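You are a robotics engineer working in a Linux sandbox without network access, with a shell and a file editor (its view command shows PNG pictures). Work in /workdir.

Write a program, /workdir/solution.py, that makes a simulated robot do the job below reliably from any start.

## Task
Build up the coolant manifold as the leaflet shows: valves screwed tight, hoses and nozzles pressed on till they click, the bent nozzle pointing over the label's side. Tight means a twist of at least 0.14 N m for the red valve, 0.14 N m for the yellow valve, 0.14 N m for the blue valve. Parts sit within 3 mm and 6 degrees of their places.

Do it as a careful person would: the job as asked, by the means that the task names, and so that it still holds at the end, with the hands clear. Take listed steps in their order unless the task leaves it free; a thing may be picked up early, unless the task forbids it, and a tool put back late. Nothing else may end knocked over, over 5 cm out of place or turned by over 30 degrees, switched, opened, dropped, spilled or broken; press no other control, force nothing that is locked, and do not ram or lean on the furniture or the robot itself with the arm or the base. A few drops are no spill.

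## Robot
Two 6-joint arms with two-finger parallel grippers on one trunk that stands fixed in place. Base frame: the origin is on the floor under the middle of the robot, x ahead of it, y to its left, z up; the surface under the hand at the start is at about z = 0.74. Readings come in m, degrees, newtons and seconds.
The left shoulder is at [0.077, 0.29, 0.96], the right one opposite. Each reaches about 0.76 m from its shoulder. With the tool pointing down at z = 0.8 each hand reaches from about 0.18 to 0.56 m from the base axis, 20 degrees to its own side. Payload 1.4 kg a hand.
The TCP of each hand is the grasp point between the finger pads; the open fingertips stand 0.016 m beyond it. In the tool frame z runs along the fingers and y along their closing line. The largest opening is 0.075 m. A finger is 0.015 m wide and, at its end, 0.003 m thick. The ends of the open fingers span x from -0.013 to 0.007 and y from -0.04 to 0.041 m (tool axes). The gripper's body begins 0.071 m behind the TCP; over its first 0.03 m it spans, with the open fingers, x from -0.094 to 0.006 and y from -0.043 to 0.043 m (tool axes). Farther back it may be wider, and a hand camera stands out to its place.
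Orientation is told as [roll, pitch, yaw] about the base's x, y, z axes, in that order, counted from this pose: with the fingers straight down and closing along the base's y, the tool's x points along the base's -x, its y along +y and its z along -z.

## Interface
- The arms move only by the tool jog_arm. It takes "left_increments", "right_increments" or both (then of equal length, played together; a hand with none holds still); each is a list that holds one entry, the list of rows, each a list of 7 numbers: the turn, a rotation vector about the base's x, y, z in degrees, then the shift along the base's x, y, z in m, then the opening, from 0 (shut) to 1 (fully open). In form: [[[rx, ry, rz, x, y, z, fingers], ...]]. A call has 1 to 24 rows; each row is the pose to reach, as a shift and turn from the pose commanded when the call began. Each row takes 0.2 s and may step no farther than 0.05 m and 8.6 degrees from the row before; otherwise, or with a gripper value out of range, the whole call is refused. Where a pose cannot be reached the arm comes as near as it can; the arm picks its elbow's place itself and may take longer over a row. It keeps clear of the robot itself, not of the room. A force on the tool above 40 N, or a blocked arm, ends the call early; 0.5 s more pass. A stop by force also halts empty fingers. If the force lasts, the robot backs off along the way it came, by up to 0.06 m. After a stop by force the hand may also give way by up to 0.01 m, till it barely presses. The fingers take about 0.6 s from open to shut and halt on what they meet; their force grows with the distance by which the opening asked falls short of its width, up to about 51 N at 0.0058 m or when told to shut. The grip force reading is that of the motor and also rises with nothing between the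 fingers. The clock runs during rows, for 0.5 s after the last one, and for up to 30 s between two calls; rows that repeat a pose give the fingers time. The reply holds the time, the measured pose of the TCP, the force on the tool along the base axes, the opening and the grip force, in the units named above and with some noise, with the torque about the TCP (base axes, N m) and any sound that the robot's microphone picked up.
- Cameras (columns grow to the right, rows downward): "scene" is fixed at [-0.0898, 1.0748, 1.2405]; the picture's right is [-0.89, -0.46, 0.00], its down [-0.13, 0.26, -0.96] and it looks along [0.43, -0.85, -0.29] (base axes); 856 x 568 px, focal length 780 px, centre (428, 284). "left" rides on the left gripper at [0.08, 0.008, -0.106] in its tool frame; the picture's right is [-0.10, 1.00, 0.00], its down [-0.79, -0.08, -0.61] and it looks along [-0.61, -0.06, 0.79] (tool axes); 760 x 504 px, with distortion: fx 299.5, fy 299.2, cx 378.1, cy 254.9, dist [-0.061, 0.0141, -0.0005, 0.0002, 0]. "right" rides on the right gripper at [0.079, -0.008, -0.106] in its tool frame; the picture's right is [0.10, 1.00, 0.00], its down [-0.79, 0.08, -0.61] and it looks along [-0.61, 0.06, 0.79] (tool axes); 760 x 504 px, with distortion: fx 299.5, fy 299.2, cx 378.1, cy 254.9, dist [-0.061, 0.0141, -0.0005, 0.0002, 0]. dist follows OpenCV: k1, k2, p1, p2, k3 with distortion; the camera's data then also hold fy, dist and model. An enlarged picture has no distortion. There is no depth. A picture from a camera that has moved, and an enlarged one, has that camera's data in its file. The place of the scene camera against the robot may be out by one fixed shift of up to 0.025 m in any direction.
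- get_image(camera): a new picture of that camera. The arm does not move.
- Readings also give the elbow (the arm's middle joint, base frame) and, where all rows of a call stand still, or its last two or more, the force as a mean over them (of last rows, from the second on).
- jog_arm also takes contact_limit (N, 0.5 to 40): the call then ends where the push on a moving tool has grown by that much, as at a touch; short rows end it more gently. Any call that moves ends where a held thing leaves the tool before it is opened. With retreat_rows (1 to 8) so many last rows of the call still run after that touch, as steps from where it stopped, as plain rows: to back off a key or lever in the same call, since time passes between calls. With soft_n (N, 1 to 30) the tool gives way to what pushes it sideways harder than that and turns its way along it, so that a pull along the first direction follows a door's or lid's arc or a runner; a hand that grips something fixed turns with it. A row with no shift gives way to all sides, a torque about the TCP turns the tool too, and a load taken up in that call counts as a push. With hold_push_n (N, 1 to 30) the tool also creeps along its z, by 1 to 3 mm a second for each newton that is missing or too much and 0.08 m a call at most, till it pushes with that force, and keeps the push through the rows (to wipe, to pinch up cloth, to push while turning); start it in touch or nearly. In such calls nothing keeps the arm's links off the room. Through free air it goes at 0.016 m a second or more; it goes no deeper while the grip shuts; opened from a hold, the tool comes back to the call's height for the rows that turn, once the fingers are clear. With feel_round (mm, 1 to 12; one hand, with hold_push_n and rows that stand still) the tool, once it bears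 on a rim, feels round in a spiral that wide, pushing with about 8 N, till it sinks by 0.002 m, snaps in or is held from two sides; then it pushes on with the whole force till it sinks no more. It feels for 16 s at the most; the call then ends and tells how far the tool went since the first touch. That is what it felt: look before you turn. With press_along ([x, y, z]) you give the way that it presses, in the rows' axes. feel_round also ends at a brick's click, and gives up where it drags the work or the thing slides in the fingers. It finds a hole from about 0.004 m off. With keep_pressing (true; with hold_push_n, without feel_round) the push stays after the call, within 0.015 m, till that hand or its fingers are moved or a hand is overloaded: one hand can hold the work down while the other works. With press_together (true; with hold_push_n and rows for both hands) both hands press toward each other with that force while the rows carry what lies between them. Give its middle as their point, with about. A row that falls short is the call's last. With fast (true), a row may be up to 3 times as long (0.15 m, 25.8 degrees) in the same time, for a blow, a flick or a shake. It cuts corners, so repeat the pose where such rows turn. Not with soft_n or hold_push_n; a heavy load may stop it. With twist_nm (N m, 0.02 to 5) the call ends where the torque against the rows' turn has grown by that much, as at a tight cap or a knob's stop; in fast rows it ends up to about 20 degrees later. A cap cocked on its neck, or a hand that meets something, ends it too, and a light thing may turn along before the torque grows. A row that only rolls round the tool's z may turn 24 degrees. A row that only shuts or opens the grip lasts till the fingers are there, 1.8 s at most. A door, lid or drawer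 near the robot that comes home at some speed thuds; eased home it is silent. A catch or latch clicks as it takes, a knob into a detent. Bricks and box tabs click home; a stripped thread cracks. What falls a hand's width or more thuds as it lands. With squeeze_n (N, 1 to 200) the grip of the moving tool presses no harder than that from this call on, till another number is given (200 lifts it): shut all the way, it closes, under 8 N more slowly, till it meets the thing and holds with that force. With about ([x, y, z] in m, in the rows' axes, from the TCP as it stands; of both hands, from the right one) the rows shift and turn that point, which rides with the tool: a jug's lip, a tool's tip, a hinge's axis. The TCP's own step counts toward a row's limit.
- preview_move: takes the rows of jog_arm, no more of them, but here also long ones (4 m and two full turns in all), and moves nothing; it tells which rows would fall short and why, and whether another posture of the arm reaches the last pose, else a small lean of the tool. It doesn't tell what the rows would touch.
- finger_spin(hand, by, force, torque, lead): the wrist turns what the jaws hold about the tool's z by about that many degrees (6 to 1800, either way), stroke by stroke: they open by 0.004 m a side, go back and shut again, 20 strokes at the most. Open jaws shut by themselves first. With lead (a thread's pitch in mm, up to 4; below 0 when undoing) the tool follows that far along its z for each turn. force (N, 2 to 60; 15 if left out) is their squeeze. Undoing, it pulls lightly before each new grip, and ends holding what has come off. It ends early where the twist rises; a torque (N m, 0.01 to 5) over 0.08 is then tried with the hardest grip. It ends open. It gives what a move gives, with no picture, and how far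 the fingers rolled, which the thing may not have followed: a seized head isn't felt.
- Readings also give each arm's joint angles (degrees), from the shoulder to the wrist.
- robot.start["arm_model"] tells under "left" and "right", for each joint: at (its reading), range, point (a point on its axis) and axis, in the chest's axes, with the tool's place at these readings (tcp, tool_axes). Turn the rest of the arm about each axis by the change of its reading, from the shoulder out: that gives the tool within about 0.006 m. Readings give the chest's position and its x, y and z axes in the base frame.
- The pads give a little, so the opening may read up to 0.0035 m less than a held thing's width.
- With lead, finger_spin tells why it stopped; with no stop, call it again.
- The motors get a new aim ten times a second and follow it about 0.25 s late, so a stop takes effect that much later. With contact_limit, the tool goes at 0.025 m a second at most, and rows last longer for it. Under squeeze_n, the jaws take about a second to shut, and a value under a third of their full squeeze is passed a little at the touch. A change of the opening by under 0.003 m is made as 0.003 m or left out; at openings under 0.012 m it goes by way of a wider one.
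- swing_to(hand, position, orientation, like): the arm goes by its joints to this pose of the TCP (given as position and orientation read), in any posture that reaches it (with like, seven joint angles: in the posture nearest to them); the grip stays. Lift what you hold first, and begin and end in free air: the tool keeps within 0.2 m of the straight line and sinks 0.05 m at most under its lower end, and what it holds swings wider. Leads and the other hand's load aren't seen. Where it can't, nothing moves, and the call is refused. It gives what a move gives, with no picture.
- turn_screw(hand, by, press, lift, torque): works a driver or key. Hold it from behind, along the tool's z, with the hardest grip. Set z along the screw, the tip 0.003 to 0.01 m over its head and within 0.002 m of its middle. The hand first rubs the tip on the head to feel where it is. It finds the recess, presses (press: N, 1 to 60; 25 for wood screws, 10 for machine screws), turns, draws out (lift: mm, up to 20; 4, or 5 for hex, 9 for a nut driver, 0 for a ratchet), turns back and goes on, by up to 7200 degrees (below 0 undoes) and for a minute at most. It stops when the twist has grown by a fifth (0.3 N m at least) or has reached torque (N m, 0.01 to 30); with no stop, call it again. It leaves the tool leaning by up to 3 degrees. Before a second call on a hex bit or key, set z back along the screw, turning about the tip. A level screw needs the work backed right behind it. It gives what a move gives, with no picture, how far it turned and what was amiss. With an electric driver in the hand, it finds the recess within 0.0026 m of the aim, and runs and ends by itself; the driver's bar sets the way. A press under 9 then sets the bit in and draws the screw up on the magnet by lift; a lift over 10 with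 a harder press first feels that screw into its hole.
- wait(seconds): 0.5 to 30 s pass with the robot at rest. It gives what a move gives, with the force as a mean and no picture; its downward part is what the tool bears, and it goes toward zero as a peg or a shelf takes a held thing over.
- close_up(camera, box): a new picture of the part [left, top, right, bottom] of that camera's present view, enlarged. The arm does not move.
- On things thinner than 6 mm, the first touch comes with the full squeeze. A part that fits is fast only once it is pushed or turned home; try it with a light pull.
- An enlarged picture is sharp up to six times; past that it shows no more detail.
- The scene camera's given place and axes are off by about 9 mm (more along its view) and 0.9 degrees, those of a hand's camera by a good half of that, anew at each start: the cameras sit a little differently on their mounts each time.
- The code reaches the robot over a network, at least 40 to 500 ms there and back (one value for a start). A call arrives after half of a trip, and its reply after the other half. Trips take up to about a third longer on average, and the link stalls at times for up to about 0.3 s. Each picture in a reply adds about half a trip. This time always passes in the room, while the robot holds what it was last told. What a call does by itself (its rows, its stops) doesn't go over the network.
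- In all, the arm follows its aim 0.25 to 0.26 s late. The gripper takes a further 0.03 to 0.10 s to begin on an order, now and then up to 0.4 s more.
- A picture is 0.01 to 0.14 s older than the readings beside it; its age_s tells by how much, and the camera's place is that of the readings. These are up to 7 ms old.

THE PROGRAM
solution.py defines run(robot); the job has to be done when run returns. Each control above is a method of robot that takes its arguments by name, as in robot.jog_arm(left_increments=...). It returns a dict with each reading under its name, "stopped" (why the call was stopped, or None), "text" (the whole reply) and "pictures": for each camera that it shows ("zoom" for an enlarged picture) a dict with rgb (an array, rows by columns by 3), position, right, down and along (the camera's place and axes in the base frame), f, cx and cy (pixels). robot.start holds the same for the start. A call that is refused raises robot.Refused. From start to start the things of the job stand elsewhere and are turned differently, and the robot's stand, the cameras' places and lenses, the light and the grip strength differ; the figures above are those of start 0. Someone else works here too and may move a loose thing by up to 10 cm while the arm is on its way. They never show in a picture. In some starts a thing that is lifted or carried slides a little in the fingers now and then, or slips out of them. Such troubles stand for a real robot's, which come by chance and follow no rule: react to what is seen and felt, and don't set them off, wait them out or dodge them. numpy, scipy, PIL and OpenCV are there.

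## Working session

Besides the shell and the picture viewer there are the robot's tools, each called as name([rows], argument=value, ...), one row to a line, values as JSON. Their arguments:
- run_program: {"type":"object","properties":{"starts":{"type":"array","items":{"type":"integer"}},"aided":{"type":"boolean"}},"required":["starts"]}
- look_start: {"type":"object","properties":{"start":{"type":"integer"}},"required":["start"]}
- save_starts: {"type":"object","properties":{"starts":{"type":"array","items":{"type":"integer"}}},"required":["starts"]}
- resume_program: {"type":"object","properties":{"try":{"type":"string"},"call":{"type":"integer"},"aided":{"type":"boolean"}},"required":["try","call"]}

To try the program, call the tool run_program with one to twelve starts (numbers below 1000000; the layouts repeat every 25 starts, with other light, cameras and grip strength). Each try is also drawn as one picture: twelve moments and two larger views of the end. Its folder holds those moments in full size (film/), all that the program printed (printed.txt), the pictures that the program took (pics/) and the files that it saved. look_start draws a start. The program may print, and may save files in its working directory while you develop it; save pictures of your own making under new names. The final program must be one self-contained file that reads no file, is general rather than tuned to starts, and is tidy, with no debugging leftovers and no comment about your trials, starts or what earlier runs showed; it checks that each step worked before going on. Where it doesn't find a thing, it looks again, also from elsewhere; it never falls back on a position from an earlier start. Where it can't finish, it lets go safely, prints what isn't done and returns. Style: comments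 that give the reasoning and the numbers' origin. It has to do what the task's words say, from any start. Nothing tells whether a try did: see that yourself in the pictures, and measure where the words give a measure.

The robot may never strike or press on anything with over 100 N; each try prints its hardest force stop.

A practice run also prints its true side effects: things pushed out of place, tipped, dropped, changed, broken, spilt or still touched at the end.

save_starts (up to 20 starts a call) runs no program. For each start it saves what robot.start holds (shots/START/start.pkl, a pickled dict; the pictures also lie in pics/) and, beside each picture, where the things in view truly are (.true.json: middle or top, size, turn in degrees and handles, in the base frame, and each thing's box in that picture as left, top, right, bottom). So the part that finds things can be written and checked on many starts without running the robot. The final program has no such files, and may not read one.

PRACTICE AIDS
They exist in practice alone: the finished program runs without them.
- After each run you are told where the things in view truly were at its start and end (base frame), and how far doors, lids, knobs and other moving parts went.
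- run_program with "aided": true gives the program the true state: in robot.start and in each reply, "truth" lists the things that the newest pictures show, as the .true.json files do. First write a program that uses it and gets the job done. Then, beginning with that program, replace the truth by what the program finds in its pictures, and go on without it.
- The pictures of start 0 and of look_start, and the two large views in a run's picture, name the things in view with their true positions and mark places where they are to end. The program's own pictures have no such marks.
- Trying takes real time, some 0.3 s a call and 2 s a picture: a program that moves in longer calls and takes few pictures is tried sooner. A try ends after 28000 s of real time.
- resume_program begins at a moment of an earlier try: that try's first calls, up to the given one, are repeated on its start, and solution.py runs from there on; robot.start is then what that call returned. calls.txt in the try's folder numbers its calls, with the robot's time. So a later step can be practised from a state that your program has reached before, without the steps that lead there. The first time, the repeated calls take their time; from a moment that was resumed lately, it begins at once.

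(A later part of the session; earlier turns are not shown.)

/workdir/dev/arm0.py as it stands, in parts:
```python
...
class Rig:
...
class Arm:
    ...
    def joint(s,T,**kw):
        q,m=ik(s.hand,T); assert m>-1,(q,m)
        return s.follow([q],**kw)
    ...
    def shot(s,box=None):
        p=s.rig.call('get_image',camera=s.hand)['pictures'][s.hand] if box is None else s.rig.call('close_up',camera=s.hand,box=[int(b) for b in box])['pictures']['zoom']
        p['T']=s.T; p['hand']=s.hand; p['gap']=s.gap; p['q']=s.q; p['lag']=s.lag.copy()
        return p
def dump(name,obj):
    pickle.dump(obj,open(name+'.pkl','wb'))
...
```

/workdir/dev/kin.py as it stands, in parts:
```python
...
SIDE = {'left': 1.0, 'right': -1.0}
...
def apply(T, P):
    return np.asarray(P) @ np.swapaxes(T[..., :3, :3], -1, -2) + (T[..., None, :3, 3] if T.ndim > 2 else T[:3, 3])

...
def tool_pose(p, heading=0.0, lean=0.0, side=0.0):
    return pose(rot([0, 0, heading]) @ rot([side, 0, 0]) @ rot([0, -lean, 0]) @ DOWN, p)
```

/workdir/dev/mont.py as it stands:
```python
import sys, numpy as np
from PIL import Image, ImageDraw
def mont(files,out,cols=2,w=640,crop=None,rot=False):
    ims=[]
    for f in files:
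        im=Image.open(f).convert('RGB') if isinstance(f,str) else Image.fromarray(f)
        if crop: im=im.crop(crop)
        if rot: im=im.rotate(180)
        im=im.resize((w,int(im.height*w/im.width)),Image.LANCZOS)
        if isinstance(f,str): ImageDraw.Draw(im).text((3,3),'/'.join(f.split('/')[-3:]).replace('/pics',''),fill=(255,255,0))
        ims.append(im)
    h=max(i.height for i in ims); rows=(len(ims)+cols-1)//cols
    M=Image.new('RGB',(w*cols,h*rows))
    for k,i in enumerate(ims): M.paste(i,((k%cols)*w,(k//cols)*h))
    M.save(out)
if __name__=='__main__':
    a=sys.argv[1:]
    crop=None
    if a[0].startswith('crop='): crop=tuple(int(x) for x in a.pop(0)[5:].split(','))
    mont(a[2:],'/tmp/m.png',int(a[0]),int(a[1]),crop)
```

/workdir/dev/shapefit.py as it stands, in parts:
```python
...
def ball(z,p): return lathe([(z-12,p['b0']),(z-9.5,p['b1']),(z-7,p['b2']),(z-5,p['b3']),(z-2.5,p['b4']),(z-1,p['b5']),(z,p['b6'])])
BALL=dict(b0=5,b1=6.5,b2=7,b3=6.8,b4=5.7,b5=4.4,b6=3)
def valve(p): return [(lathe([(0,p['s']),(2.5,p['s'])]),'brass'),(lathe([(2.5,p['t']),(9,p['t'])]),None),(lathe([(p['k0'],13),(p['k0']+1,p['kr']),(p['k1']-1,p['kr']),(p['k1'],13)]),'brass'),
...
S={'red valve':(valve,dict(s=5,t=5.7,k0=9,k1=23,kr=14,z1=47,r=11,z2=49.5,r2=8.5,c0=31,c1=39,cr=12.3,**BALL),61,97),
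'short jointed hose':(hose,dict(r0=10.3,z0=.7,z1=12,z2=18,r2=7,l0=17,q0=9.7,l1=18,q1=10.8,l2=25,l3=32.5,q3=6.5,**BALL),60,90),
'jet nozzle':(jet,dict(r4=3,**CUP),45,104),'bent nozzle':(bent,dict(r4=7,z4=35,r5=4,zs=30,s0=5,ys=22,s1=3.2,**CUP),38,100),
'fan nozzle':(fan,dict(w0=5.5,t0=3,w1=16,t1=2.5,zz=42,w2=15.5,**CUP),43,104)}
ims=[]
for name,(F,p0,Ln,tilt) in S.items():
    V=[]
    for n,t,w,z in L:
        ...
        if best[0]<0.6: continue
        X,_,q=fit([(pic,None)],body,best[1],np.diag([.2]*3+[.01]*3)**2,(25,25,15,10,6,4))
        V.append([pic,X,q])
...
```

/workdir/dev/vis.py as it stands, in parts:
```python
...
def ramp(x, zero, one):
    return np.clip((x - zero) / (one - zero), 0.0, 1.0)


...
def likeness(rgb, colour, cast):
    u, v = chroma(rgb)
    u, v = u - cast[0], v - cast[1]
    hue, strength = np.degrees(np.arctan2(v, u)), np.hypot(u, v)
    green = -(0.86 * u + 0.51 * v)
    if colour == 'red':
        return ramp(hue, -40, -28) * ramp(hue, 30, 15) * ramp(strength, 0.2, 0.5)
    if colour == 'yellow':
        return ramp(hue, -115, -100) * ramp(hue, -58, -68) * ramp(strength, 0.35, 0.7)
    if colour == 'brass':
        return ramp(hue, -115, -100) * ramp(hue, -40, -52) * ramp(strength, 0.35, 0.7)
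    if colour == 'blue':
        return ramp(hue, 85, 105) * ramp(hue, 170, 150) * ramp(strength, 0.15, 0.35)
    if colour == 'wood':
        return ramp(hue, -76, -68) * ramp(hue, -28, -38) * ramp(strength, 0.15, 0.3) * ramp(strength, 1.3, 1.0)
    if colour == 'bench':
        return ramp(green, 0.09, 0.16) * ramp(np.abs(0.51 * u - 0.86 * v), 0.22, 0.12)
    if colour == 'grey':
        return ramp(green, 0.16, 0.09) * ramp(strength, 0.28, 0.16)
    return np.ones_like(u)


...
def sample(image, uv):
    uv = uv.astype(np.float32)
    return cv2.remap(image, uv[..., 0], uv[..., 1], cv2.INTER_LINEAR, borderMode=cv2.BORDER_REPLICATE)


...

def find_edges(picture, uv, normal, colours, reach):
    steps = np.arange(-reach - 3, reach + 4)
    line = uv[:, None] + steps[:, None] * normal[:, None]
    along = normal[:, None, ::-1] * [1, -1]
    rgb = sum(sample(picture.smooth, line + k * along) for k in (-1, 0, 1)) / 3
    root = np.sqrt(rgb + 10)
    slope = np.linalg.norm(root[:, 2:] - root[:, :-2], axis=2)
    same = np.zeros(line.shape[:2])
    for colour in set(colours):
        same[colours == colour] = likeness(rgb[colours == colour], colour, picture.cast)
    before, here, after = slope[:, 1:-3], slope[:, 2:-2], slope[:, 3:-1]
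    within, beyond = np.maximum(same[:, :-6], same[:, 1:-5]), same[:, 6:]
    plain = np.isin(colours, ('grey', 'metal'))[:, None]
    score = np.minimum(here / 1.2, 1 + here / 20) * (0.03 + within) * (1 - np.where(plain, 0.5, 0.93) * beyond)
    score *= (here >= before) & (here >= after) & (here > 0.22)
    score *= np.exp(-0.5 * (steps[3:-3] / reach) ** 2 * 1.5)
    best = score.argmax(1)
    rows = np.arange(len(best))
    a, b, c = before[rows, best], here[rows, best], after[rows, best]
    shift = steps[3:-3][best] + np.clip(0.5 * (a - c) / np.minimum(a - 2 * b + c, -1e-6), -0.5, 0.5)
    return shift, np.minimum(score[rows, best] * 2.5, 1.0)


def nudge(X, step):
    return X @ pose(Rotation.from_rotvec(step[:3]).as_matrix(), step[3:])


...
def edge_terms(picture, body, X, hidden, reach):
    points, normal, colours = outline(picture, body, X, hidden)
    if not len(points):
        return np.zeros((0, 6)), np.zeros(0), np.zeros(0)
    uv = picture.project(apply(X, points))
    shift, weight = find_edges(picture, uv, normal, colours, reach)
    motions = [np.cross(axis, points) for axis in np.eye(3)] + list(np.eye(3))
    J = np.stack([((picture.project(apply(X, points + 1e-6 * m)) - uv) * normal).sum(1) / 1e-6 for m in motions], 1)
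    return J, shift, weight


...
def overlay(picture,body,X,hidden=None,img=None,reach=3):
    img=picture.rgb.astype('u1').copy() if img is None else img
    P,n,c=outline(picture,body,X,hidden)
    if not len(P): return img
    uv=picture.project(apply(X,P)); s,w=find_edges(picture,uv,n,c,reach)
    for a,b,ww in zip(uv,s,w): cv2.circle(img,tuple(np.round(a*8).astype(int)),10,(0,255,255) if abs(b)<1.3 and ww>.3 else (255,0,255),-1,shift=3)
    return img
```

View /tmp/m.png

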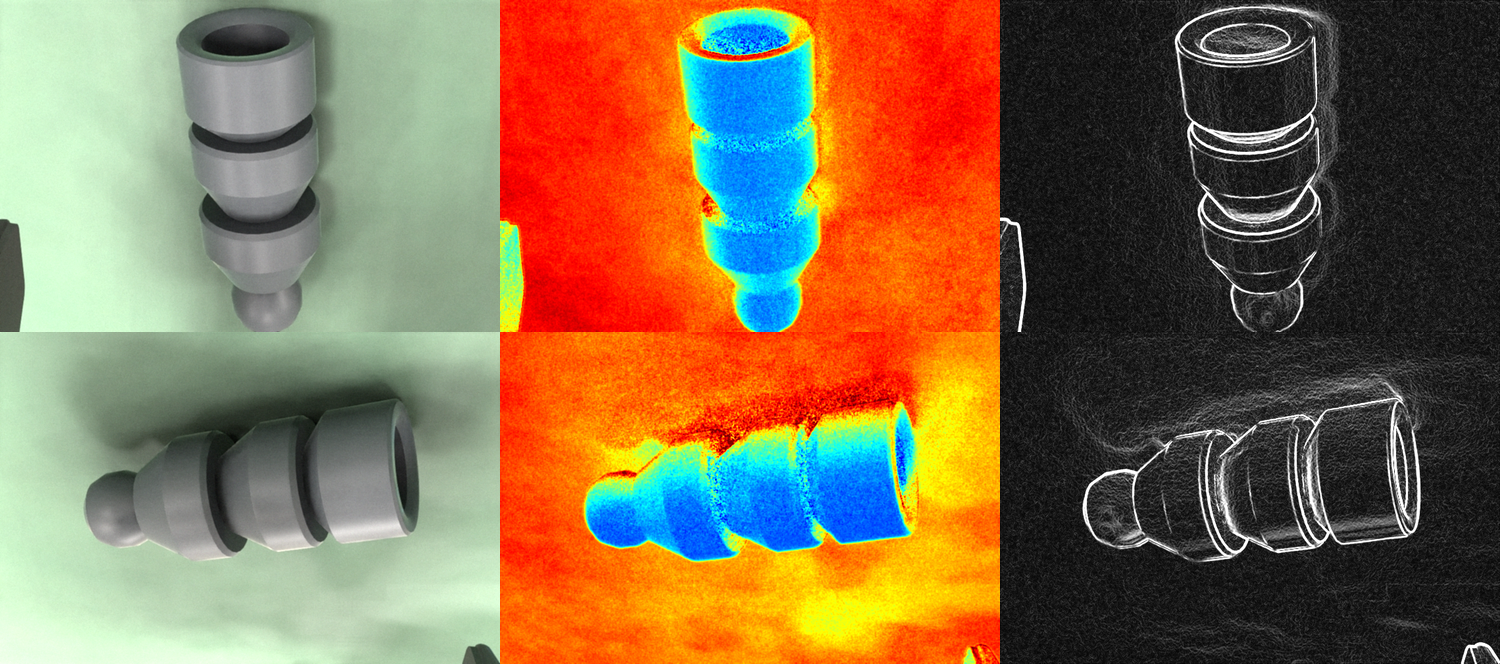

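```bash
cd /workdir; python3 - <<'EOF'
s=open('dev/vis.py').read()
a=s.index('def find_edges'); b=s.index('def nudge')
s=s[:a]+'''def find_edges(picture, uv, normal, colours, reach, per_mm):
    deep = int(np.clip(2 * per_mm, 3, 20))
    steps = np.arange(-reach - deep - 1, reach + deep + 2)
    line = uv[:, None] + steps[:, None] * normal[:, None]
    along = normal[:, None, ::-1] * [1, -1]
    rgb = sum(sample(picture.smooth, line + k * along) for k in (-1, 0, 1)) / 3
    root = np.sqrt(rgb + 10)
    slope = np.linalg.norm(np.roll(root, -1, 1) - np.roll(root, 1, 1), axis=2)
    same = np.zeros(line.shape[:2])
    for colour in set(colours):
        same[colours == colour] = likeness(rgb[colours == colour], colour, picture.cast)

    def at(values, offset):
        return values[:, deep + 1 + offset:][:, :2 * reach + 1]

    def most(values, offsets):
        return np.maximum.reduce([at(values, k) for k in offsets])

    before, here, after = at(slope, -1), at(slope, 0), at(slope, 1)
    sharp = np.maximum(here - np.minimum(at(slope, -3), at(slope, 3)), 0)
    coloured = (np.minimum(here / 1.2, 1 + here / 20) * (0.03 + most(same, (-3, -2)))
                * (1 - 0.93 * at(same, 3)))
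    plain = (np.minimum(sharp / 0.5, 1 + sharp / 20) * (0.25 + 0.75 * most(same, range(-deep, -1)))
             * (1 - 0.5 * at(same, 3)))
    if deep > 5:
        plain *= 1 - 0.6 * ramp(most(slope, range(4, deep * 2 // 3 + 1)), 0.3, 0.7)
    score = np.where(np.isin(colours, ('grey', 'metal'))[:, None], plain, coloured)
    score *= (here >= before) & (here >= after) & (here > 0.2)
    offsets = np.arange(-reach, reach + 1)
    score *= np.exp(-0.75 * (offsets / reach) ** 2)
    best = score.argmax(1)
    rows = np.arange(len(best))
    a, b, c = before[rows, best], here[rows, best], after[rows, best]
    shift = offsets[best] + np.clip(0.5 * (a - c) / np.minimum(a - 2 * b + c, -1e-6), -0.5, 0.5)
    return shift, np.minimum(score[rows, best] * 2.5, 1.0)


'''+s[b:]
s=s.replace("shift, weight = find_edges(picture, uv, normal, colours, reach)","per_mm = picture.f[0] / np.median(apply(X, points)[:, 2]) / 1000\n    shift, weight = find_edges(picture, uv, normal, colours, reach, per_mm)")
s=s.replace("find_edges(picture,uv,n,c,reach)","find_edges(picture,uv,n,c,reach,picture.f[0]/np.median(apply(X,P)[:,2])/1000)")
s=s.replace("return ramp(green, 0.16, 0.09) * ramp(strength, 0.28, 0.16)","return ramp(green, 0.18, 0.10) * ramp(strength, 0.28, 0.16)")
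open('dev/vis.py','w').write(s)
s=open('dev/shapefit.py').read()
s=s.replace("BALL=dict(b0=5,b1=6.5,b2=7,b3=6.8,b4=5.7,b5=4.4,b6=3)","BALL=dict(b0=5,b1=6.5,b2=7,b3=7,b4=6.2,b5=5.2,b6=3.9)")
s=s.replace("(25,25,15,10,6,4))","(30,30,30,25,25,15,10,6,4))\n        if q<0.3: continue").replace("for name,(F,p0,Ln,tilt) in S.items():","for name,(F,p0,Ln,tilt) in S.items():\n    if name[0] not in 'sb': continue")
s=s.replace("dict(r0=10.3,z0=.7,z1=12,z2=18,r2=7,l0=17,q0=9.7,l1=18,q1=10.8,l2=25,l3=32.5,q3=6.5","dict(r0=10.3,z0=.7,z1=12,z2=17,r2=7,l0=16.5,q0=10,l1=17.5,q1=11,l2=24,l3=32,q3=6.8").replace("V[-3:]","V[-5:]")
open('dev/shapefit.py','w').write(s)
EOF
rm -f /tmp/m.png; python3 dev/shapefit.py
```

```text
short jointed hose 6 inl 0.84 mad 0.39 r0=10.12 z0=0.70 z1=12.03 z2=16.34 r2=6.38 l0=15.83 q0=10.42 l1=16.89 q1=11.04 l2=23.73 l3=31.68 q3=6.71 b0=5.58 b1=6.61 b2=6.99 b3=6.87 b4=5.91 b5=4.54 b6=2.86
bent nozzle 5 inl 0.92 mad 0.26 r4=6.91 z4=35.41 r5=3.75 zs=29.48 s0=5.57 ys=21.69 s1=3.33 r0=10.37 z0=0.77 z1=12.02 r1=10.58 z2=14.89 z3=20.86 r3=6.91
```

View /tmp/m.png

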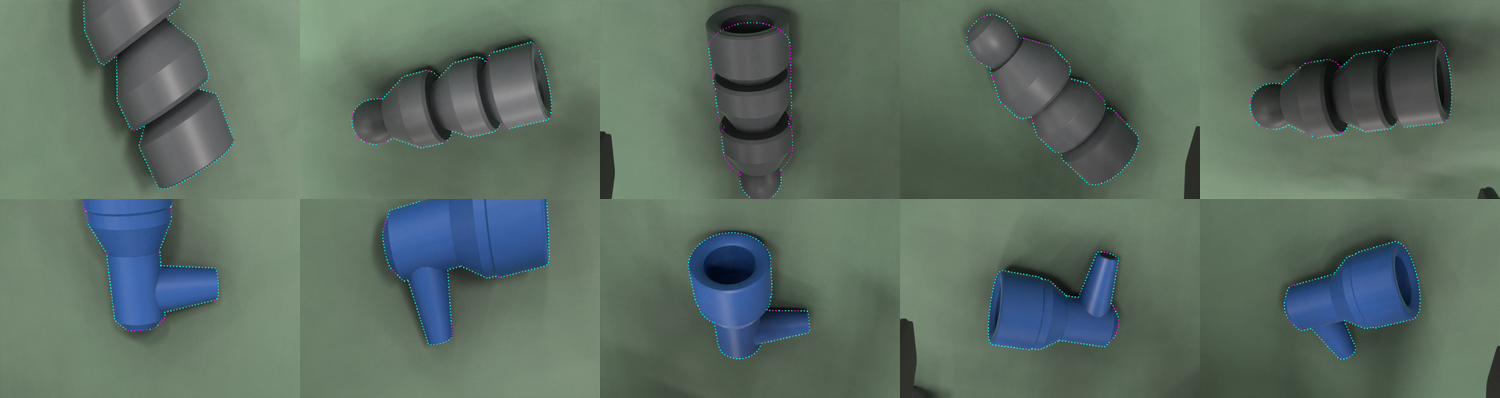

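```bash
cd /workdir; cat > dev/e6.py <<'EOF'
def run(robot):
    t0=time.time()
    rig=Rig(robot); log=[]
    home={h:tool_pose([0.27,0.36*SIDE[h],0.99]) for h in SIDE}
    for h in SIDE: rig.arms[h].joint(home[h])
    for h in SIDE:
        A=rig.arms[h]; s=SIDE[h]
        for p,hd,ln in [([0.30,0.30*s,1.0],0,0),([0.44,0.36*s,1.0],0,12),([0.55,0.30*s,1.02],0,26),([0.52,0.06*s,1.0],-10*s,22),([0.40,0.06*s,0.98],-10*s,8)]:
            A.joint(tool_pose(p,hd,ln)); log.append(A.shot())
        A.joint(home[h])
    dump('log',log); open('out.txt','w').write('%f %f'%(t0,time.time()))
EOF
sed -i 's/^BAND = .*/BAND = np.array([0.33, 0.75, 0.95, 1.15, 1.15, 0.9])/' dev/arm0.py
cat dev/kin.py dev/arm0.py dev/e6.py > solution.py; python3 dev/mock.py 11 2>&1 | tail -3
```

```text
                             ^^^^
AssertionError: (array([-28.29829124,  58.23806756,  13.76      ,  87.01528987,
        -6.75436411, -17.04585725]), np.float64(-7.638294882488184))
```

run_program(starts=[4,13,17,19,22,23])

```text
start 4: the program crashed; ended at 11 s after 8 calls; force stops 0; side effects: none; picture: runs/013_start4/film.png
truly, at the start (base frame, m): red valve middle [0.62, -0.205, 0.753], turned -20.0 degrees; long jointed hose middle [0.638, -0.405, 0.798], turned -91.0 degrees; jet nozzle middle [0.538, -0.293, 0.748], turned -85.0 degrees; yellow valve middle [0.577, 0.006, 0.753], turned -149.0 degrees; short jointed hose middle [0.449, -0.011, 0.751], turned -62.0 degrees; fan nozzle middle [0.511, -0.489, 0.749], turned -26.0 degrees; blue valve middle [0.36, 0.171, 0.753], turned 141.0 degrees; medium jointed hose middle [0.683, -0.375, 0.76], turned 44.0 degrees; bent nozzle middle [0.462, -0.133, 0.749], turned 104.0 degrees; valve block middle [0.52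, 0.18, 0.748], turned -90.0 degrees
truly, at the end (base frame, m): red valve middle [0.62, -0.205, 0.753], turned -20.0 degrees; long jointed hose middle [0.638, -0.405, 0.798], turned -91.0 degrees; jet nozzle middle [0.538, -0.293, 0.748], turned -85.0 degrees; yellow valve middle [0.577, 0.006, 0.753], turned -149.0 degrees; short jointed hose middle [0.449, -0.011, 0.751], turned -62.0 degrees; fan nozzle middle [0.511, -0.489, 0.749], turned -26.0 degrees; blue valve middle [0.36, 0.171, 0.753], turned 141.0 degrees; medium jointed hose middle [0.683, -0.375, 0.76], turned 44.0 degrees; bent nozzle middle [0.462, -0.133, 0.749], turned 104.0 degrees; valve block middle [0.52, 0.18, 0.748], turned -90.0 degrees; scrap tray middle [0.51, 0.41, 0.754], turned -90.0 degrees; cone head middle [0.49, 0.57, 0.784], turned -90.0 degrees; rusty bearing middle [0.59, 0.58, 0.746], turned -90.0 degrees; leaflet middle [0.801, 0.008, 0.873], turned -84.0 degrees; hose board middle [0.639, -0.345, 0.751], turned -91.0 degrees
Traceback (most recent call last):
  File "solution.py", line 171, in run
    A.joint(tool_pose(p,hd,ln)); log.append(A.shot())
    ~~~~~~~^^^^^^^^^^^^^^^^^^^^
  File "solution.py", line 134, in joint
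    q,m=ik(s.hand,T); assert m>-1,(q,m)
                             ^^^^
AssertionError: (array([-28.29829124,  58.23806756,  13.76      ,  87.01528987,
        -6.75436411, -17.04585725]), np.float64(-7.638294882488184))

start 13: the program crashed; ended at 8 s after 8 calls; force stops 0; side effects: none; picture: runs/013_start13/film.png
truly, at the start (base frame, m): red valve middle [0.498, 0.047, 0.756], turned 116.0 degrees; long jointed hose middle [0.59, -0.408, 0.798], turned -83.0 degrees; jet nozzle middle [0.447, -0.204, 0.748], turned 117.0 degrees; yellow valve middle [0.44, -0.051, 0.753], turned 138.0 degrees; short jointed hose middle [0.521, -0.132, 0.751], turned 73.0 degrees; fan nozzle middle [0.7, -0.369, 0.749], turned -167.0 degrees; blue valve middle [0.629, 0.172, 0.753], turned 51.0 degrees; medium jointed hose middle [0.737, -0.327, 0.751], turned 59.0 degrees; bent nozzle middle [0.479, -0.312, 0.749], turned -176.0 degrees; valve block middle [0.47, 0.18, 0.748], turned -90.0 degrees; hose board middle [0.582, -0.348, 0.751], turned -83.0 degrees
truly, at the end (base frame, m): red valve middle [0.498, 0.047, 0.756], turned 116.0 degrees; long jointed hose middle [0.59, -0.408, 0.798], turned -83.0 degrees; jet nozzle middle [0.447, -0.204, 0.748], turned 117.0 degrees; yellow valve middle [0.44, -0.051, 0.753], turned 138.0 degrees; short jointed hose middle [0.521, -0.132, 0.751], turned 73.0 degrees; fan nozzle middle [0.7, -0.369, 0.749], turned -167.0 degrees; blue valve middle [0.629, 0.172, 0.753], turned 51.0 degrees; medium jointed hose middle [0.737, -0.327, 0.751], turned 59.0 degrees; bent nozzle middle [0.479, -0.312, 0.749], turned -176.0 degrees; valve block middle [0.47, 0.18, 0.748], turned -90.0 degrees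; scrap tray middle [0.46, 0.41, 0.754], turned -90.0 degrees; hose board middle [0.582, -0.348, 0.751], turned -83.0 degrees
Traceback (most recent call last):
  File "solution.py", line 171, in run
    A.joint(tool_pose(p,hd,ln)); log.append(A.shot())
    ~~~~~~~^^^^^^^^^^^^^^^^^^^^
  File "solution.py", line 134, in joint
    q,m=ik(s.hand,T); assert m>-1,(q,m)
                             ^^^^
AssertionError: (array([-28.29829124,  58.23806756,  13.76      ,  87.01528987,
        -6.75436411, -17.04585725]), np.float64(-7.638294882488184))

start 17: the program crashed; ended at 10 s after 8 calls; force stops 0; side effects: none; picture: runs/013_start17/film.png
truly, at the start (base frame, m): red valve middle [0.582, -0.092, 0.753], turned 28.0 degrees; long jointed hose middle [0.575, -0.451, 0.798], turned -76.0 degrees; jet nozzle middle [0.675, -0.545, 0.748], turned -32.0 degrees; yellow valve middle [0.56, -0.198, 0.753], turned 65.0 degrees; short jointed hose middle [0.662, -0.286, 0.751], turned -45.0 degrees; fan nozzle middle [0.449, -0.324, 0.749], turned -2.0 degrees; blue valve middle [0.545, 0.154, 0.753], turned -40.0 degrees; medium jointed hose middle [0.494, -0.385, 0.755], turned 155.0 degrees; bent nozzle middle [0.296, -0.211, 0.749], turned 28.0 degrees; valve block middle [0.47, 0.13, 0.748], turned -90.0 degrees; hose board middle [0.561, -0.392, 0.751], turned -76.0 degrees; scrap tray middle [0.46, 0.36, 0.754], turned -90.0 degrees
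truly, at the end (base frame, m): red valve middle [0.582, -0.092, 0.753], turned 28.0 degrees; long jointed hose middle [0.575, -0.451, 0.798], turned -76.0 degrees; jet nozzle middle [0.675, -0.545, 0.748], turned -32.0 degrees; yellow valve middle [0.56, -0.198, 0.753], turned 65.0 degrees; short jointed hose middle [0.662, -0.286, 0.751], turned -45.0 degrees; fan nozzle middle [0.449, -0.324, 0.749], turned -2.0 degrees; blue valve middle [0.545, 0.154, 0.753], turned -40.0 degrees; medium jointed hose middle [0.494, -0.385, 0.755], turned 155.0 degrees; bent nozzle middle [0.296, -0.211, 0.749], turned 28.0 degrees; scrap tray middle [0.46, 0.36, 0.754], turned -90.0 degrees; valve block middle [0.47, 0.13, 0.748], turned -90.0 degrees; cone head middle [0.44, 0.52, 0.784], turned -90.0 degrees; rusty bearing middle [0.54, 0.53, 0.746], turned -90.0 degrees; hose board middle [0.561, -0.392, 0.751], turned -76.0 degrees; leaflet middle [0.739, -0.03, 0.873], turned -90.0 degrees
Traceback (most recent call last):
  File "solution.py", line 171, in run
    A.joint(tool_pose(p,hd,ln)); log.append(A.shot())
    ~~~~~~~^^^^^^^^^^^^^^^^^^^^
  File "solution.py", line 134, in joint
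    q,m=ik(s.hand,T); assert m>-1,(q,m)
                             ^^^^
AssertionError: (array([-28.29829124,  58.23806756,  13.76      ,  87.01528987,
        -6.75436411, -17.04585725]), np.float64(-7.638294882488184))

start 19: the program crashed; ended at 8 s after 8 calls; force stops 0; side effects: none; picture: runs/013_start19/film.png
truly, at the start (base frame, m): red valve middle [0.399, 0.092, 0.753], turned 107.0 degrees; long jointed hose middle [0.569, -0.377, 0.798], turned -99.0 degrees; jet nozzle middle [0.349, -0.137, 0.748], turned 15.0 degrees; yellow valve middle [0.599, -0.178, 0.753], turned -59.0 degrees; short jointed hose middle [0.465, -0.008, 0.751], turned 113.0 degrees; fan nozzle middle [0.806, -0.253, 0.749], turned -65.0 degrees; blue valve middle [0.543, 0.31, 0.755], turned 77.0 degrees; medium jointed hose middle [0.702, -0.279, 0.751], turned 26.0 degrees; bent nozzle middle [0.375, -0.414, 0.749], turned 109.0 degrees; valve block middle [0.532, 0.201, 0.748], turned -101.0 degrees; hose board middle [0.579, -0.317, 0.751], turned -99.0 degrees
truly, at the end (base frame, m): red valve middle [0.399, 0.092, 0.753], turned 107.0 degrees; long jointed hose middle [0.569, -0.377, 0.798], turned -99.0 degrees; jet nozzle middle [0.349, -0.137, 0.748], turned 15.0 degrees; yellow valve middle [0.599, -0.178, 0.753], turned -59.0 degrees; short jointed hose middle [0.465, -0.008, 0.751], turned 113.0 degrees; fan nozzle middle [0.806, -0.253, 0.749], turned -65.0 degrees; blue valve middle [0.543, 0.31, 0.755], turned 77.0 degrees; medium jointed hose middle [0.702, -0.279, 0.751], turned 26.0 degrees; bent nozzle middle [0.375, -0.414, 0.749], turned 109.0 degrees; valve block middle [0.532, 0.201, 0.748], turned -101.0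 degrees; scrap tray middle [0.51, 0.46, 0.754], turned -90.0 degrees; leaflet middle [0.75, 0.114, 0.873], turned -80.0 degrees; hose board middle [0.579, -0.317, 0.751], turned -99.0 degrees
Traceback (most recent call last):
  File "solution.py", line 171, in run
    A.joint(tool_pose(p,hd,ln)); log.append(A.shot())
    ~~~~~~~^^^^^^^^^^^^^^^^^^^^
  File "solution.py", line 134, in joint
    q,m=ik(s.hand,T); assert m>-1,(q,m)
                             ^^^^
AssertionError: (array([-28.29829124,  58.23806756,  13.76      ,  87.01528987,
        -6.75436411, -17.04585725]), np.float64(-7.638294882488184))

start 22: the program crashed; ended at 6 s after 8 calls; force stops 0; side effects: none; picture: runs/013_start22/film.png
truly, at the start (base frame, m): red valve middle [0.571, 0.153, 0.753], turned -175.0 degrees; long jointed hose middle [0.656, -0.282, 0.798], turned -55.0 degrees; jet nozzle middle [0.411, -0.187, 0.748], turned -60.0 degrees; yellow valve middle [0.359, -0.027, 0.753], turned -153.0 degrees; short jointed hose middle [0.376, 0.056, 0.751], turned -115.0 degrees; fan nozzle middle [0.431, 0.076, 0.75], turned 57.0 degrees; blue valve middle [0.57, 0.268, 0.753], turned 87.0 degrees; medium jointed hose middle [0.526, 0.005, 0.751], turned -102.0 degrees; bent nozzle middle [0.386, 0.183, 0.749], turned 29.0 degrees; valve block middle [0.47, 0.33, 0.748], turned -90.0 degrees; hose board middle [0.621, -0.233, 0.751], turned -55.0 degrees
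truly, at the end (base frame, m): red valve middle [0.571, 0.153, 0.753], turned -175.0 degrees; long jointed hose middle [0.656, -0.282, 0.798], turned -55.0 degrees; jet nozzle middle [0.411, -0.187, 0.748], turned -60.0 degrees; yellow valve middle [0.359, -0.027, 0.753], turned -153.0 degrees; short jointed hose middle [0.376, 0.056, 0.751], turned -115.0 degrees; fan nozzle middle [0.431, 0.076, 0.75], turned 57.0 degrees; blue valve middle [0.57, 0.268, 0.753], turned 87.0 degrees; medium jointed hose middle [0.526, 0.005, 0.751], turned -102.0 degrees; bent nozzle middle [0.386, 0.183, 0.749], turned 29.0 degrees; valve block middle [0.47, 0.33, 0.748], turned -90.0 degrees; leaflet middle [0.769, 0.105, 0.873], turned -93.0 degrees; hose board middle [0.621, -0.233, 0.751], turned -55.0 degrees
Traceback (most recent call last):
  File "solution.py", line 171, in run
    A.joint(tool_pose(p,hd,ln)); log.append(A.shot())
    ~~~~~~~^^^^^^^^^^^^^^^^^^^^
  File "solution.py", line 134, in joint
    q,m=ik(s.hand,T); assert m>-1,(q,m)
                             ^^^^
AssertionError: (array([-28.29829124,  58.23806756,  13.76      ,  87.01528987,
        -6.75436411, -17.04585725]), np.float64(-7.638294882488184))

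start 23: the program crashed; ended at 8 s after 8 calls; force stops 0; side effects: none; picture: runs/013_start23/film.png
truly, at the start (base frame, m): red valve middle [0.429, 0.174, 0.753], turned -73.0 degrees; long jointed hose middle [0.678, -0.088, 0.798], turned -107.0 degrees; jet nozzle middle [0.729, -0.234, 0.748], turned -63.0 degrees; yellow valve middle [0.565, 0.092, 0.753], turned -56.0 degrees; short jointed hose middle [0.553, 0.031, 0.751], turned -116.0 degrees; fan nozzle middle [0.372, -0.128, 0.749], turned -171.0 degrees; blue valve middle [0.325, 0.12, 0.753], turned -175.0 degrees; medium jointed hose middle [0.431, 0.087, 0.751], turned 71.0 degrees; bent nozzle middle [0.346, 0.026, 0.749], turned -86.0 degrees; valve block middle [0.47, 0.43, 0.748], turned -90.0 degrees; leaflet middle [0.69, 0.377, 0.873], turned -100.0 degrees
truly, at the end (base frame, m): red valve middle [0.429, 0.174, 0.753], turned -73.0 degrees; long jointed hose middle [0.678, -0.088, 0.798], turned -107.0 degrees; jet nozzle middle [0.729, -0.234, 0.748], turned -63.0 degrees; yellow valve middle [0.565, 0.092, 0.753], turned -56.0 degrees; short jointed hose middle [0.553, 0.031, 0.751], turned -116.0 degrees; fan nozzle middle [0.372, -0.128, 0.749], turned -171.0 degrees; blue valve middle [0.325, 0.12, 0.753], turned -175.0 degrees; medium jointed hose middle [0.431, 0.087, 0.751], turned 71.0 degrees; bent nozzle middle [0.346, 0.026, 0.749], turned -86.0 degrees; leaflet middle [0.69, 0.377, 0.873], turned -100.0 degrees; valve block middle [0.47, 0.43, 0.748], turned -90.0 degrees
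Traceback (most recent call last):
  File "solution.py", line 171, in run
    A.joint(tool_pose(p,hd,ln)); log.append(A.shot())
    ~~~~~~~^^^^^^^^^^^^^^^^^^^^
  File "solution.py", line 134, in joint
    q,m=ik(s.hand,T); assert m>-1,(q,m)
                             ^^^^
AssertionError: (array([-28.29829124,  58.23806756,  13.76      ,  87.01528987,
        -6.75436411, -17.04585725]), np.float64(-7.638294882488184))
```

```bash
cd /workdir; for d in $(ls -d runs/* | tail -6); do echo $d $(cat $d/out.txt); done
```

```text
runs/013_start13
runs/013_start17
runs/013_start19
runs/013_start22
runs/013_start23
runs/013_start4cat: runs/013_start13/out.txt: No such file or directory
cat: runs/013_start17/out.txt: No such file or directory
cat: runs/013_start19/out.txt: No such file or directory
cat: runs/013_start22/out.txt: No such file or directory
cat: runs/013_start23/out.txt: No such file or directory
cat: runs/013_start4/out.txt: No such file or directory
```

```bash
cd /workdir; ls -l --time-style=full-iso runs/013_*/printed.txt runs/013_*/solution.py| cut -c40-; sed -i 's/(\[0.52,0.06\*s,1.0\],-10\*s,22)/([0.51,0.07*s,1.0],-15*s,27)/; s/(\[0.40,0.06\*s,0.98\],-10\*s,8)/([0.40,0.06*s,0.97],-10*s,10)/' dev/e6.py; cat dev/kin.py dev/arm0.py dev/e6.py > solution.py; python3 dev/mock.py 11 2>&1 | tail -3
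```

```text
5 06:20:53.452657824 +0000 runs/013_start13/printed.txt
5 06:20:38.560855446 +0000 runs/013_start13/solution.py
5 06:21:26.584659035 +0000 runs/013_start17/printed.txt
5 06:21:12.835637663 +0000 runs/013_start17/solution.py
5 06:20:48.724657652 +0000 runs/013_start19/printed.txt
5 06:20:33.216701485 +0000 runs/013_start19/solution.py
5 06:20:48.476657642 +0000 runs/013_start22/printed.txt
5 06:20:33.357448006 +0000 runs/013_start22/solution.py
5 06:20:47.072657591 +0000 runs/013_start23/printed.txt
5 06:20:32.326405008 +0000 runs/013_start23/solution.py
5 06:21:26.648659038 +0000 runs/013_start4/printed.txt
5 06:21:13.243913109 +0000 runs/013_start4/solution.py
mock ok
```

run_program(starts=[4,13,19,22])

```text
start 4: the program ran to its end; ended at 35 s after 24 calls; force stops 0; side effects: none; picture: runs/014_start4/film.png
truly, at the start (base frame, m): red valve middle [0.62, -0.205, 0.753], turned -20.0 degrees; long jointed hose middle [0.638, -0.405, 0.798], turned -91.0 degrees; jet nozzle middle [0.538, -0.293, 0.748], turned -85.0 degrees; yellow valve middle [0.577, 0.006, 0.753], turned -149.0 degrees; short jointed hose middle [0.449, -0.011, 0.751], turned -62.0 degrees; fan nozzle middle [0.511, -0.489, 0.749], turned -26.0 degrees; blue valve middle [0.36, 0.171, 0.753], turned 141.0 degrees; medium jointed hose middle [0.683, -0.375, 0.76], turned 44.0 degrees; bent nozzle middle [0.462, -0.133, 0.749], turned 104.0 degrees; valve block middle [0.52, 0.18, 0.748], turned -90.0 degrees
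truly, at the end (base frame, m): red valve middle [0.62, -0.205, 0.753], turned -20.0 degrees; long jointed hose middle [0.638, -0.405, 0.798], turned -91.0 degrees; jet nozzle middle [0.538, -0.293, 0.748], turned -85.0 degrees; yellow valve middle [0.577, 0.006, 0.753], turned -149.0 degrees; short jointed hose middle [0.449, -0.011, 0.751], turned -62.0 degrees; fan nozzle middle [0.511, -0.489, 0.749], turned -26.0 degrees; blue valve middle [0.36, 0.171, 0.753], turned 141.0 degrees; medium jointed hose middle [0.683, -0.375, 0.76], turned 44.0 degrees; bent nozzle middle [0.462, -0.133, 0.749], turned 104.0 degrees; scrap tray middle [0.51, 0.41, 0.754], turned -90.0 degrees; cone head middle [0.49, 0.57, 0.784], turned -90.0 degrees; valve block middle [0.52, 0.18, 0.748], turned -90.0 degrees; hose board middle [0.639, -0.345, 0.751], turned -91.0 degrees

start 13: the program ran to its end; ended at 24 s after 24 calls; force stops 0; side effects: none; picture: runs/014_start13/film.png
truly, at the start (base frame, m): red valve middle [0.498, 0.047, 0.756], turned 116.0 degrees; long jointed hose middle [0.59, -0.408, 0.798], turned -83.0 degrees; jet nozzle middle [0.447, -0.204, 0.748], turned 117.0 degrees; yellow valve middle [0.44, -0.051, 0.753], turned 138.0 degrees; short jointed hose middle [0.521, -0.132, 0.751], turned 73.0 degrees; fan nozzle middle [0.7, -0.369, 0.749], turned -167.0 degrees; blue valve middle [0.629, 0.172, 0.753], turned 51.0 degrees; medium jointed hose middle [0.737, -0.327, 0.751], turned 59.0 degrees; bent nozzle middle [0.479, -0.312, 0.749], turned -176.0 degrees; valve block middle [0.47, 0.18, 0.748], turned -90.0 degrees; hose board middle [0.582, -0.348, 0.751], turned -83.0 degrees
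truly, at the end (base frame, m): red valve middle [0.498, 0.047, 0.756], turned 116.0 degrees; long jointed hose middle [0.59, -0.408, 0.798], turned -83.0 degrees; jet nozzle middle [0.447, -0.204, 0.748], turned 117.0 degrees; yellow valve middle [0.44, -0.051, 0.753], turned 138.0 degrees; short jointed hose middle [0.521, -0.132, 0.751], turned 73.0 degrees; fan nozzle middle [0.7, -0.369, 0.749], turned -167.0 degrees; blue valve middle [0.629, 0.172, 0.753], turned 51.0 degrees; medium jointed hose middle [0.737, -0.327, 0.751], turned 59.0 degrees; bent nozzle middle [0.479, -0.312, 0.749], turned -176.0 degrees; scrap tray middle [0.46, 0.41, 0.754], turned -90.0 degrees; valve block middle [0.47, 0.18, 0.748], turned -90.0 degrees; hose board middle [0.582, -0.348, 0.751], turned -83.0 degrees

start 19: the program ran to its end; ended at 26 s after 24 calls; force stops 0; side effects: none; picture: runs/014_start19/film.png
truly, at the start (base frame, m): red valve middle [0.399, 0.092, 0.753], turned 107.0 degrees; long jointed hose middle [0.569, -0.377, 0.798], turned -99.0 degrees; jet nozzle middle [0.349, -0.137, 0.748], turned 15.0 degrees; yellow valve middle [0.599, -0.178, 0.753], turned -59.0 degrees; short jointed hose middle [0.465, -0.008, 0.751], turned 113.0 degrees; fan nozzle middle [0.806, -0.253, 0.749], turned -65.0 degrees; blue valve middle [0.543, 0.31, 0.755], turned 77.0 degrees; medium jointed hose middle [0.702, -0.279, 0.751], turned 26.0 degrees; bent nozzle middle [0.375, -0.414, 0.749], turned 109.0 degrees; valve block middle [0.532, 0.201, 0.748], turned -101.0 degrees; hose board middle [0.579, -0.317, 0.751], turned -99.0 degrees
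truly, at the end (base frame, m): red valve middle [0.399, 0.092, 0.753], turned 107.0 degrees; long jointed hose middle [0.569, -0.377, 0.798], turned -99.0 degrees; jet nozzle middle [0.349, -0.137, 0.748], turned 15.0 degrees; yellow valve middle [0.599, -0.178, 0.753], turned -59.0 degrees; short jointed hose middle [0.465, -0.008, 0.751], turned 113.0 degrees; fan nozzle middle [0.806, -0.253, 0.749], turned -65.0 degrees; blue valve middle [0.543, 0.31, 0.755], turned 77.0 degrees; medium jointed hose middle [0.702, -0.279, 0.751], turned 26.0 degrees; bent nozzle middle [0.375, -0.414, 0.749], turned 109.0 degrees; scrap tray middle [0.51, 0.46, 0.754], turned -90.0 degrees; valve block middle [0.532, 0.201, 0.748], turned -101.0 degrees; hose board middle [0.579, -0.317, 0.751], turned -99.0 degrees

start 22: the program ran to its end; ended at 21 s after 24 calls; force stops 0; side effects: none; picture: runs/014_start22/film.png
truly, at the start (base frame, m): red valve middle [0.571, 0.153, 0.753], turned -175.0 degrees; long jointed hose middle [0.656, -0.282, 0.798], turned -55.0 degrees; jet nozzle middle [0.411, -0.187, 0.748], turned -60.0 degrees; yellow valve middle [0.359, -0.027, 0.753], turned -153.0 degrees; short jointed hose middle [0.376, 0.056, 0.751], turned -115.0 degrees; fan nozzle middle [0.431, 0.076, 0.75], turned 57.0 degrees; blue valve middle [0.57, 0.268, 0.753], turned 87.0 degrees; medium jointed hose middle [0.526, 0.005, 0.751], turned -102.0 degrees; bent nozzle middle [0.386, 0.183, 0.749], turned 29.0 degrees; valve block middle [0.47, 0.33, 0.748], turned -90.0 degrees; hose board middle [0.621, -0.233, 0.751], turned -55.0 degrees
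truly, at the end (base frame, m): red valve middle [0.571, 0.153, 0.753], turned -175.0 degrees; long jointed hose middle [0.656, -0.282, 0.798], turned -55.0 degrees; jet nozzle middle [0.411, -0.187, 0.748], turned -60.0 degrees; yellow valve middle [0.359, -0.027, 0.753], turned -153.0 degrees; short jointed hose middle [0.376, 0.056, 0.751], turned -115.0 degrees; fan nozzle middle [0.431, 0.076, 0.75], turned 57.0 degrees; blue valve middle [0.57, 0.268, 0.753], turned 87.0 degrees; medium jointed hose middle [0.526, 0.005, 0.751], turned -102.0 degrees; bent nozzle middle [0.386, 0.183, 0.749], turned 29.0 degrees; valve block middle [0.47, 0.33, 0.748], turned -90.0 degrees
```

```bash
cd /workdir; for d in $(ls -d runs/* | tail -4); do echo $d $(cat $d/out.txt | awk '{print $2-$1}'); done; rm -f /tmp/m.png; cd runs/014_start13/pics && python3 /workdir/dev/mont.py 4 380 $(ls *.png | grep -v 000_) ../../014_start22/pics/$(ls ../../014_start22/pics | grep left.png | tail -1) ../../014_start4/pics/$(ls ../../014_start4/pics | grep right.png | tail -3 | head -1)
```

```text
runs/014_start13 32.271
runs/014_start19 34.2739
runs/014_start22 31.08
runs/014_start4 40.0405
```

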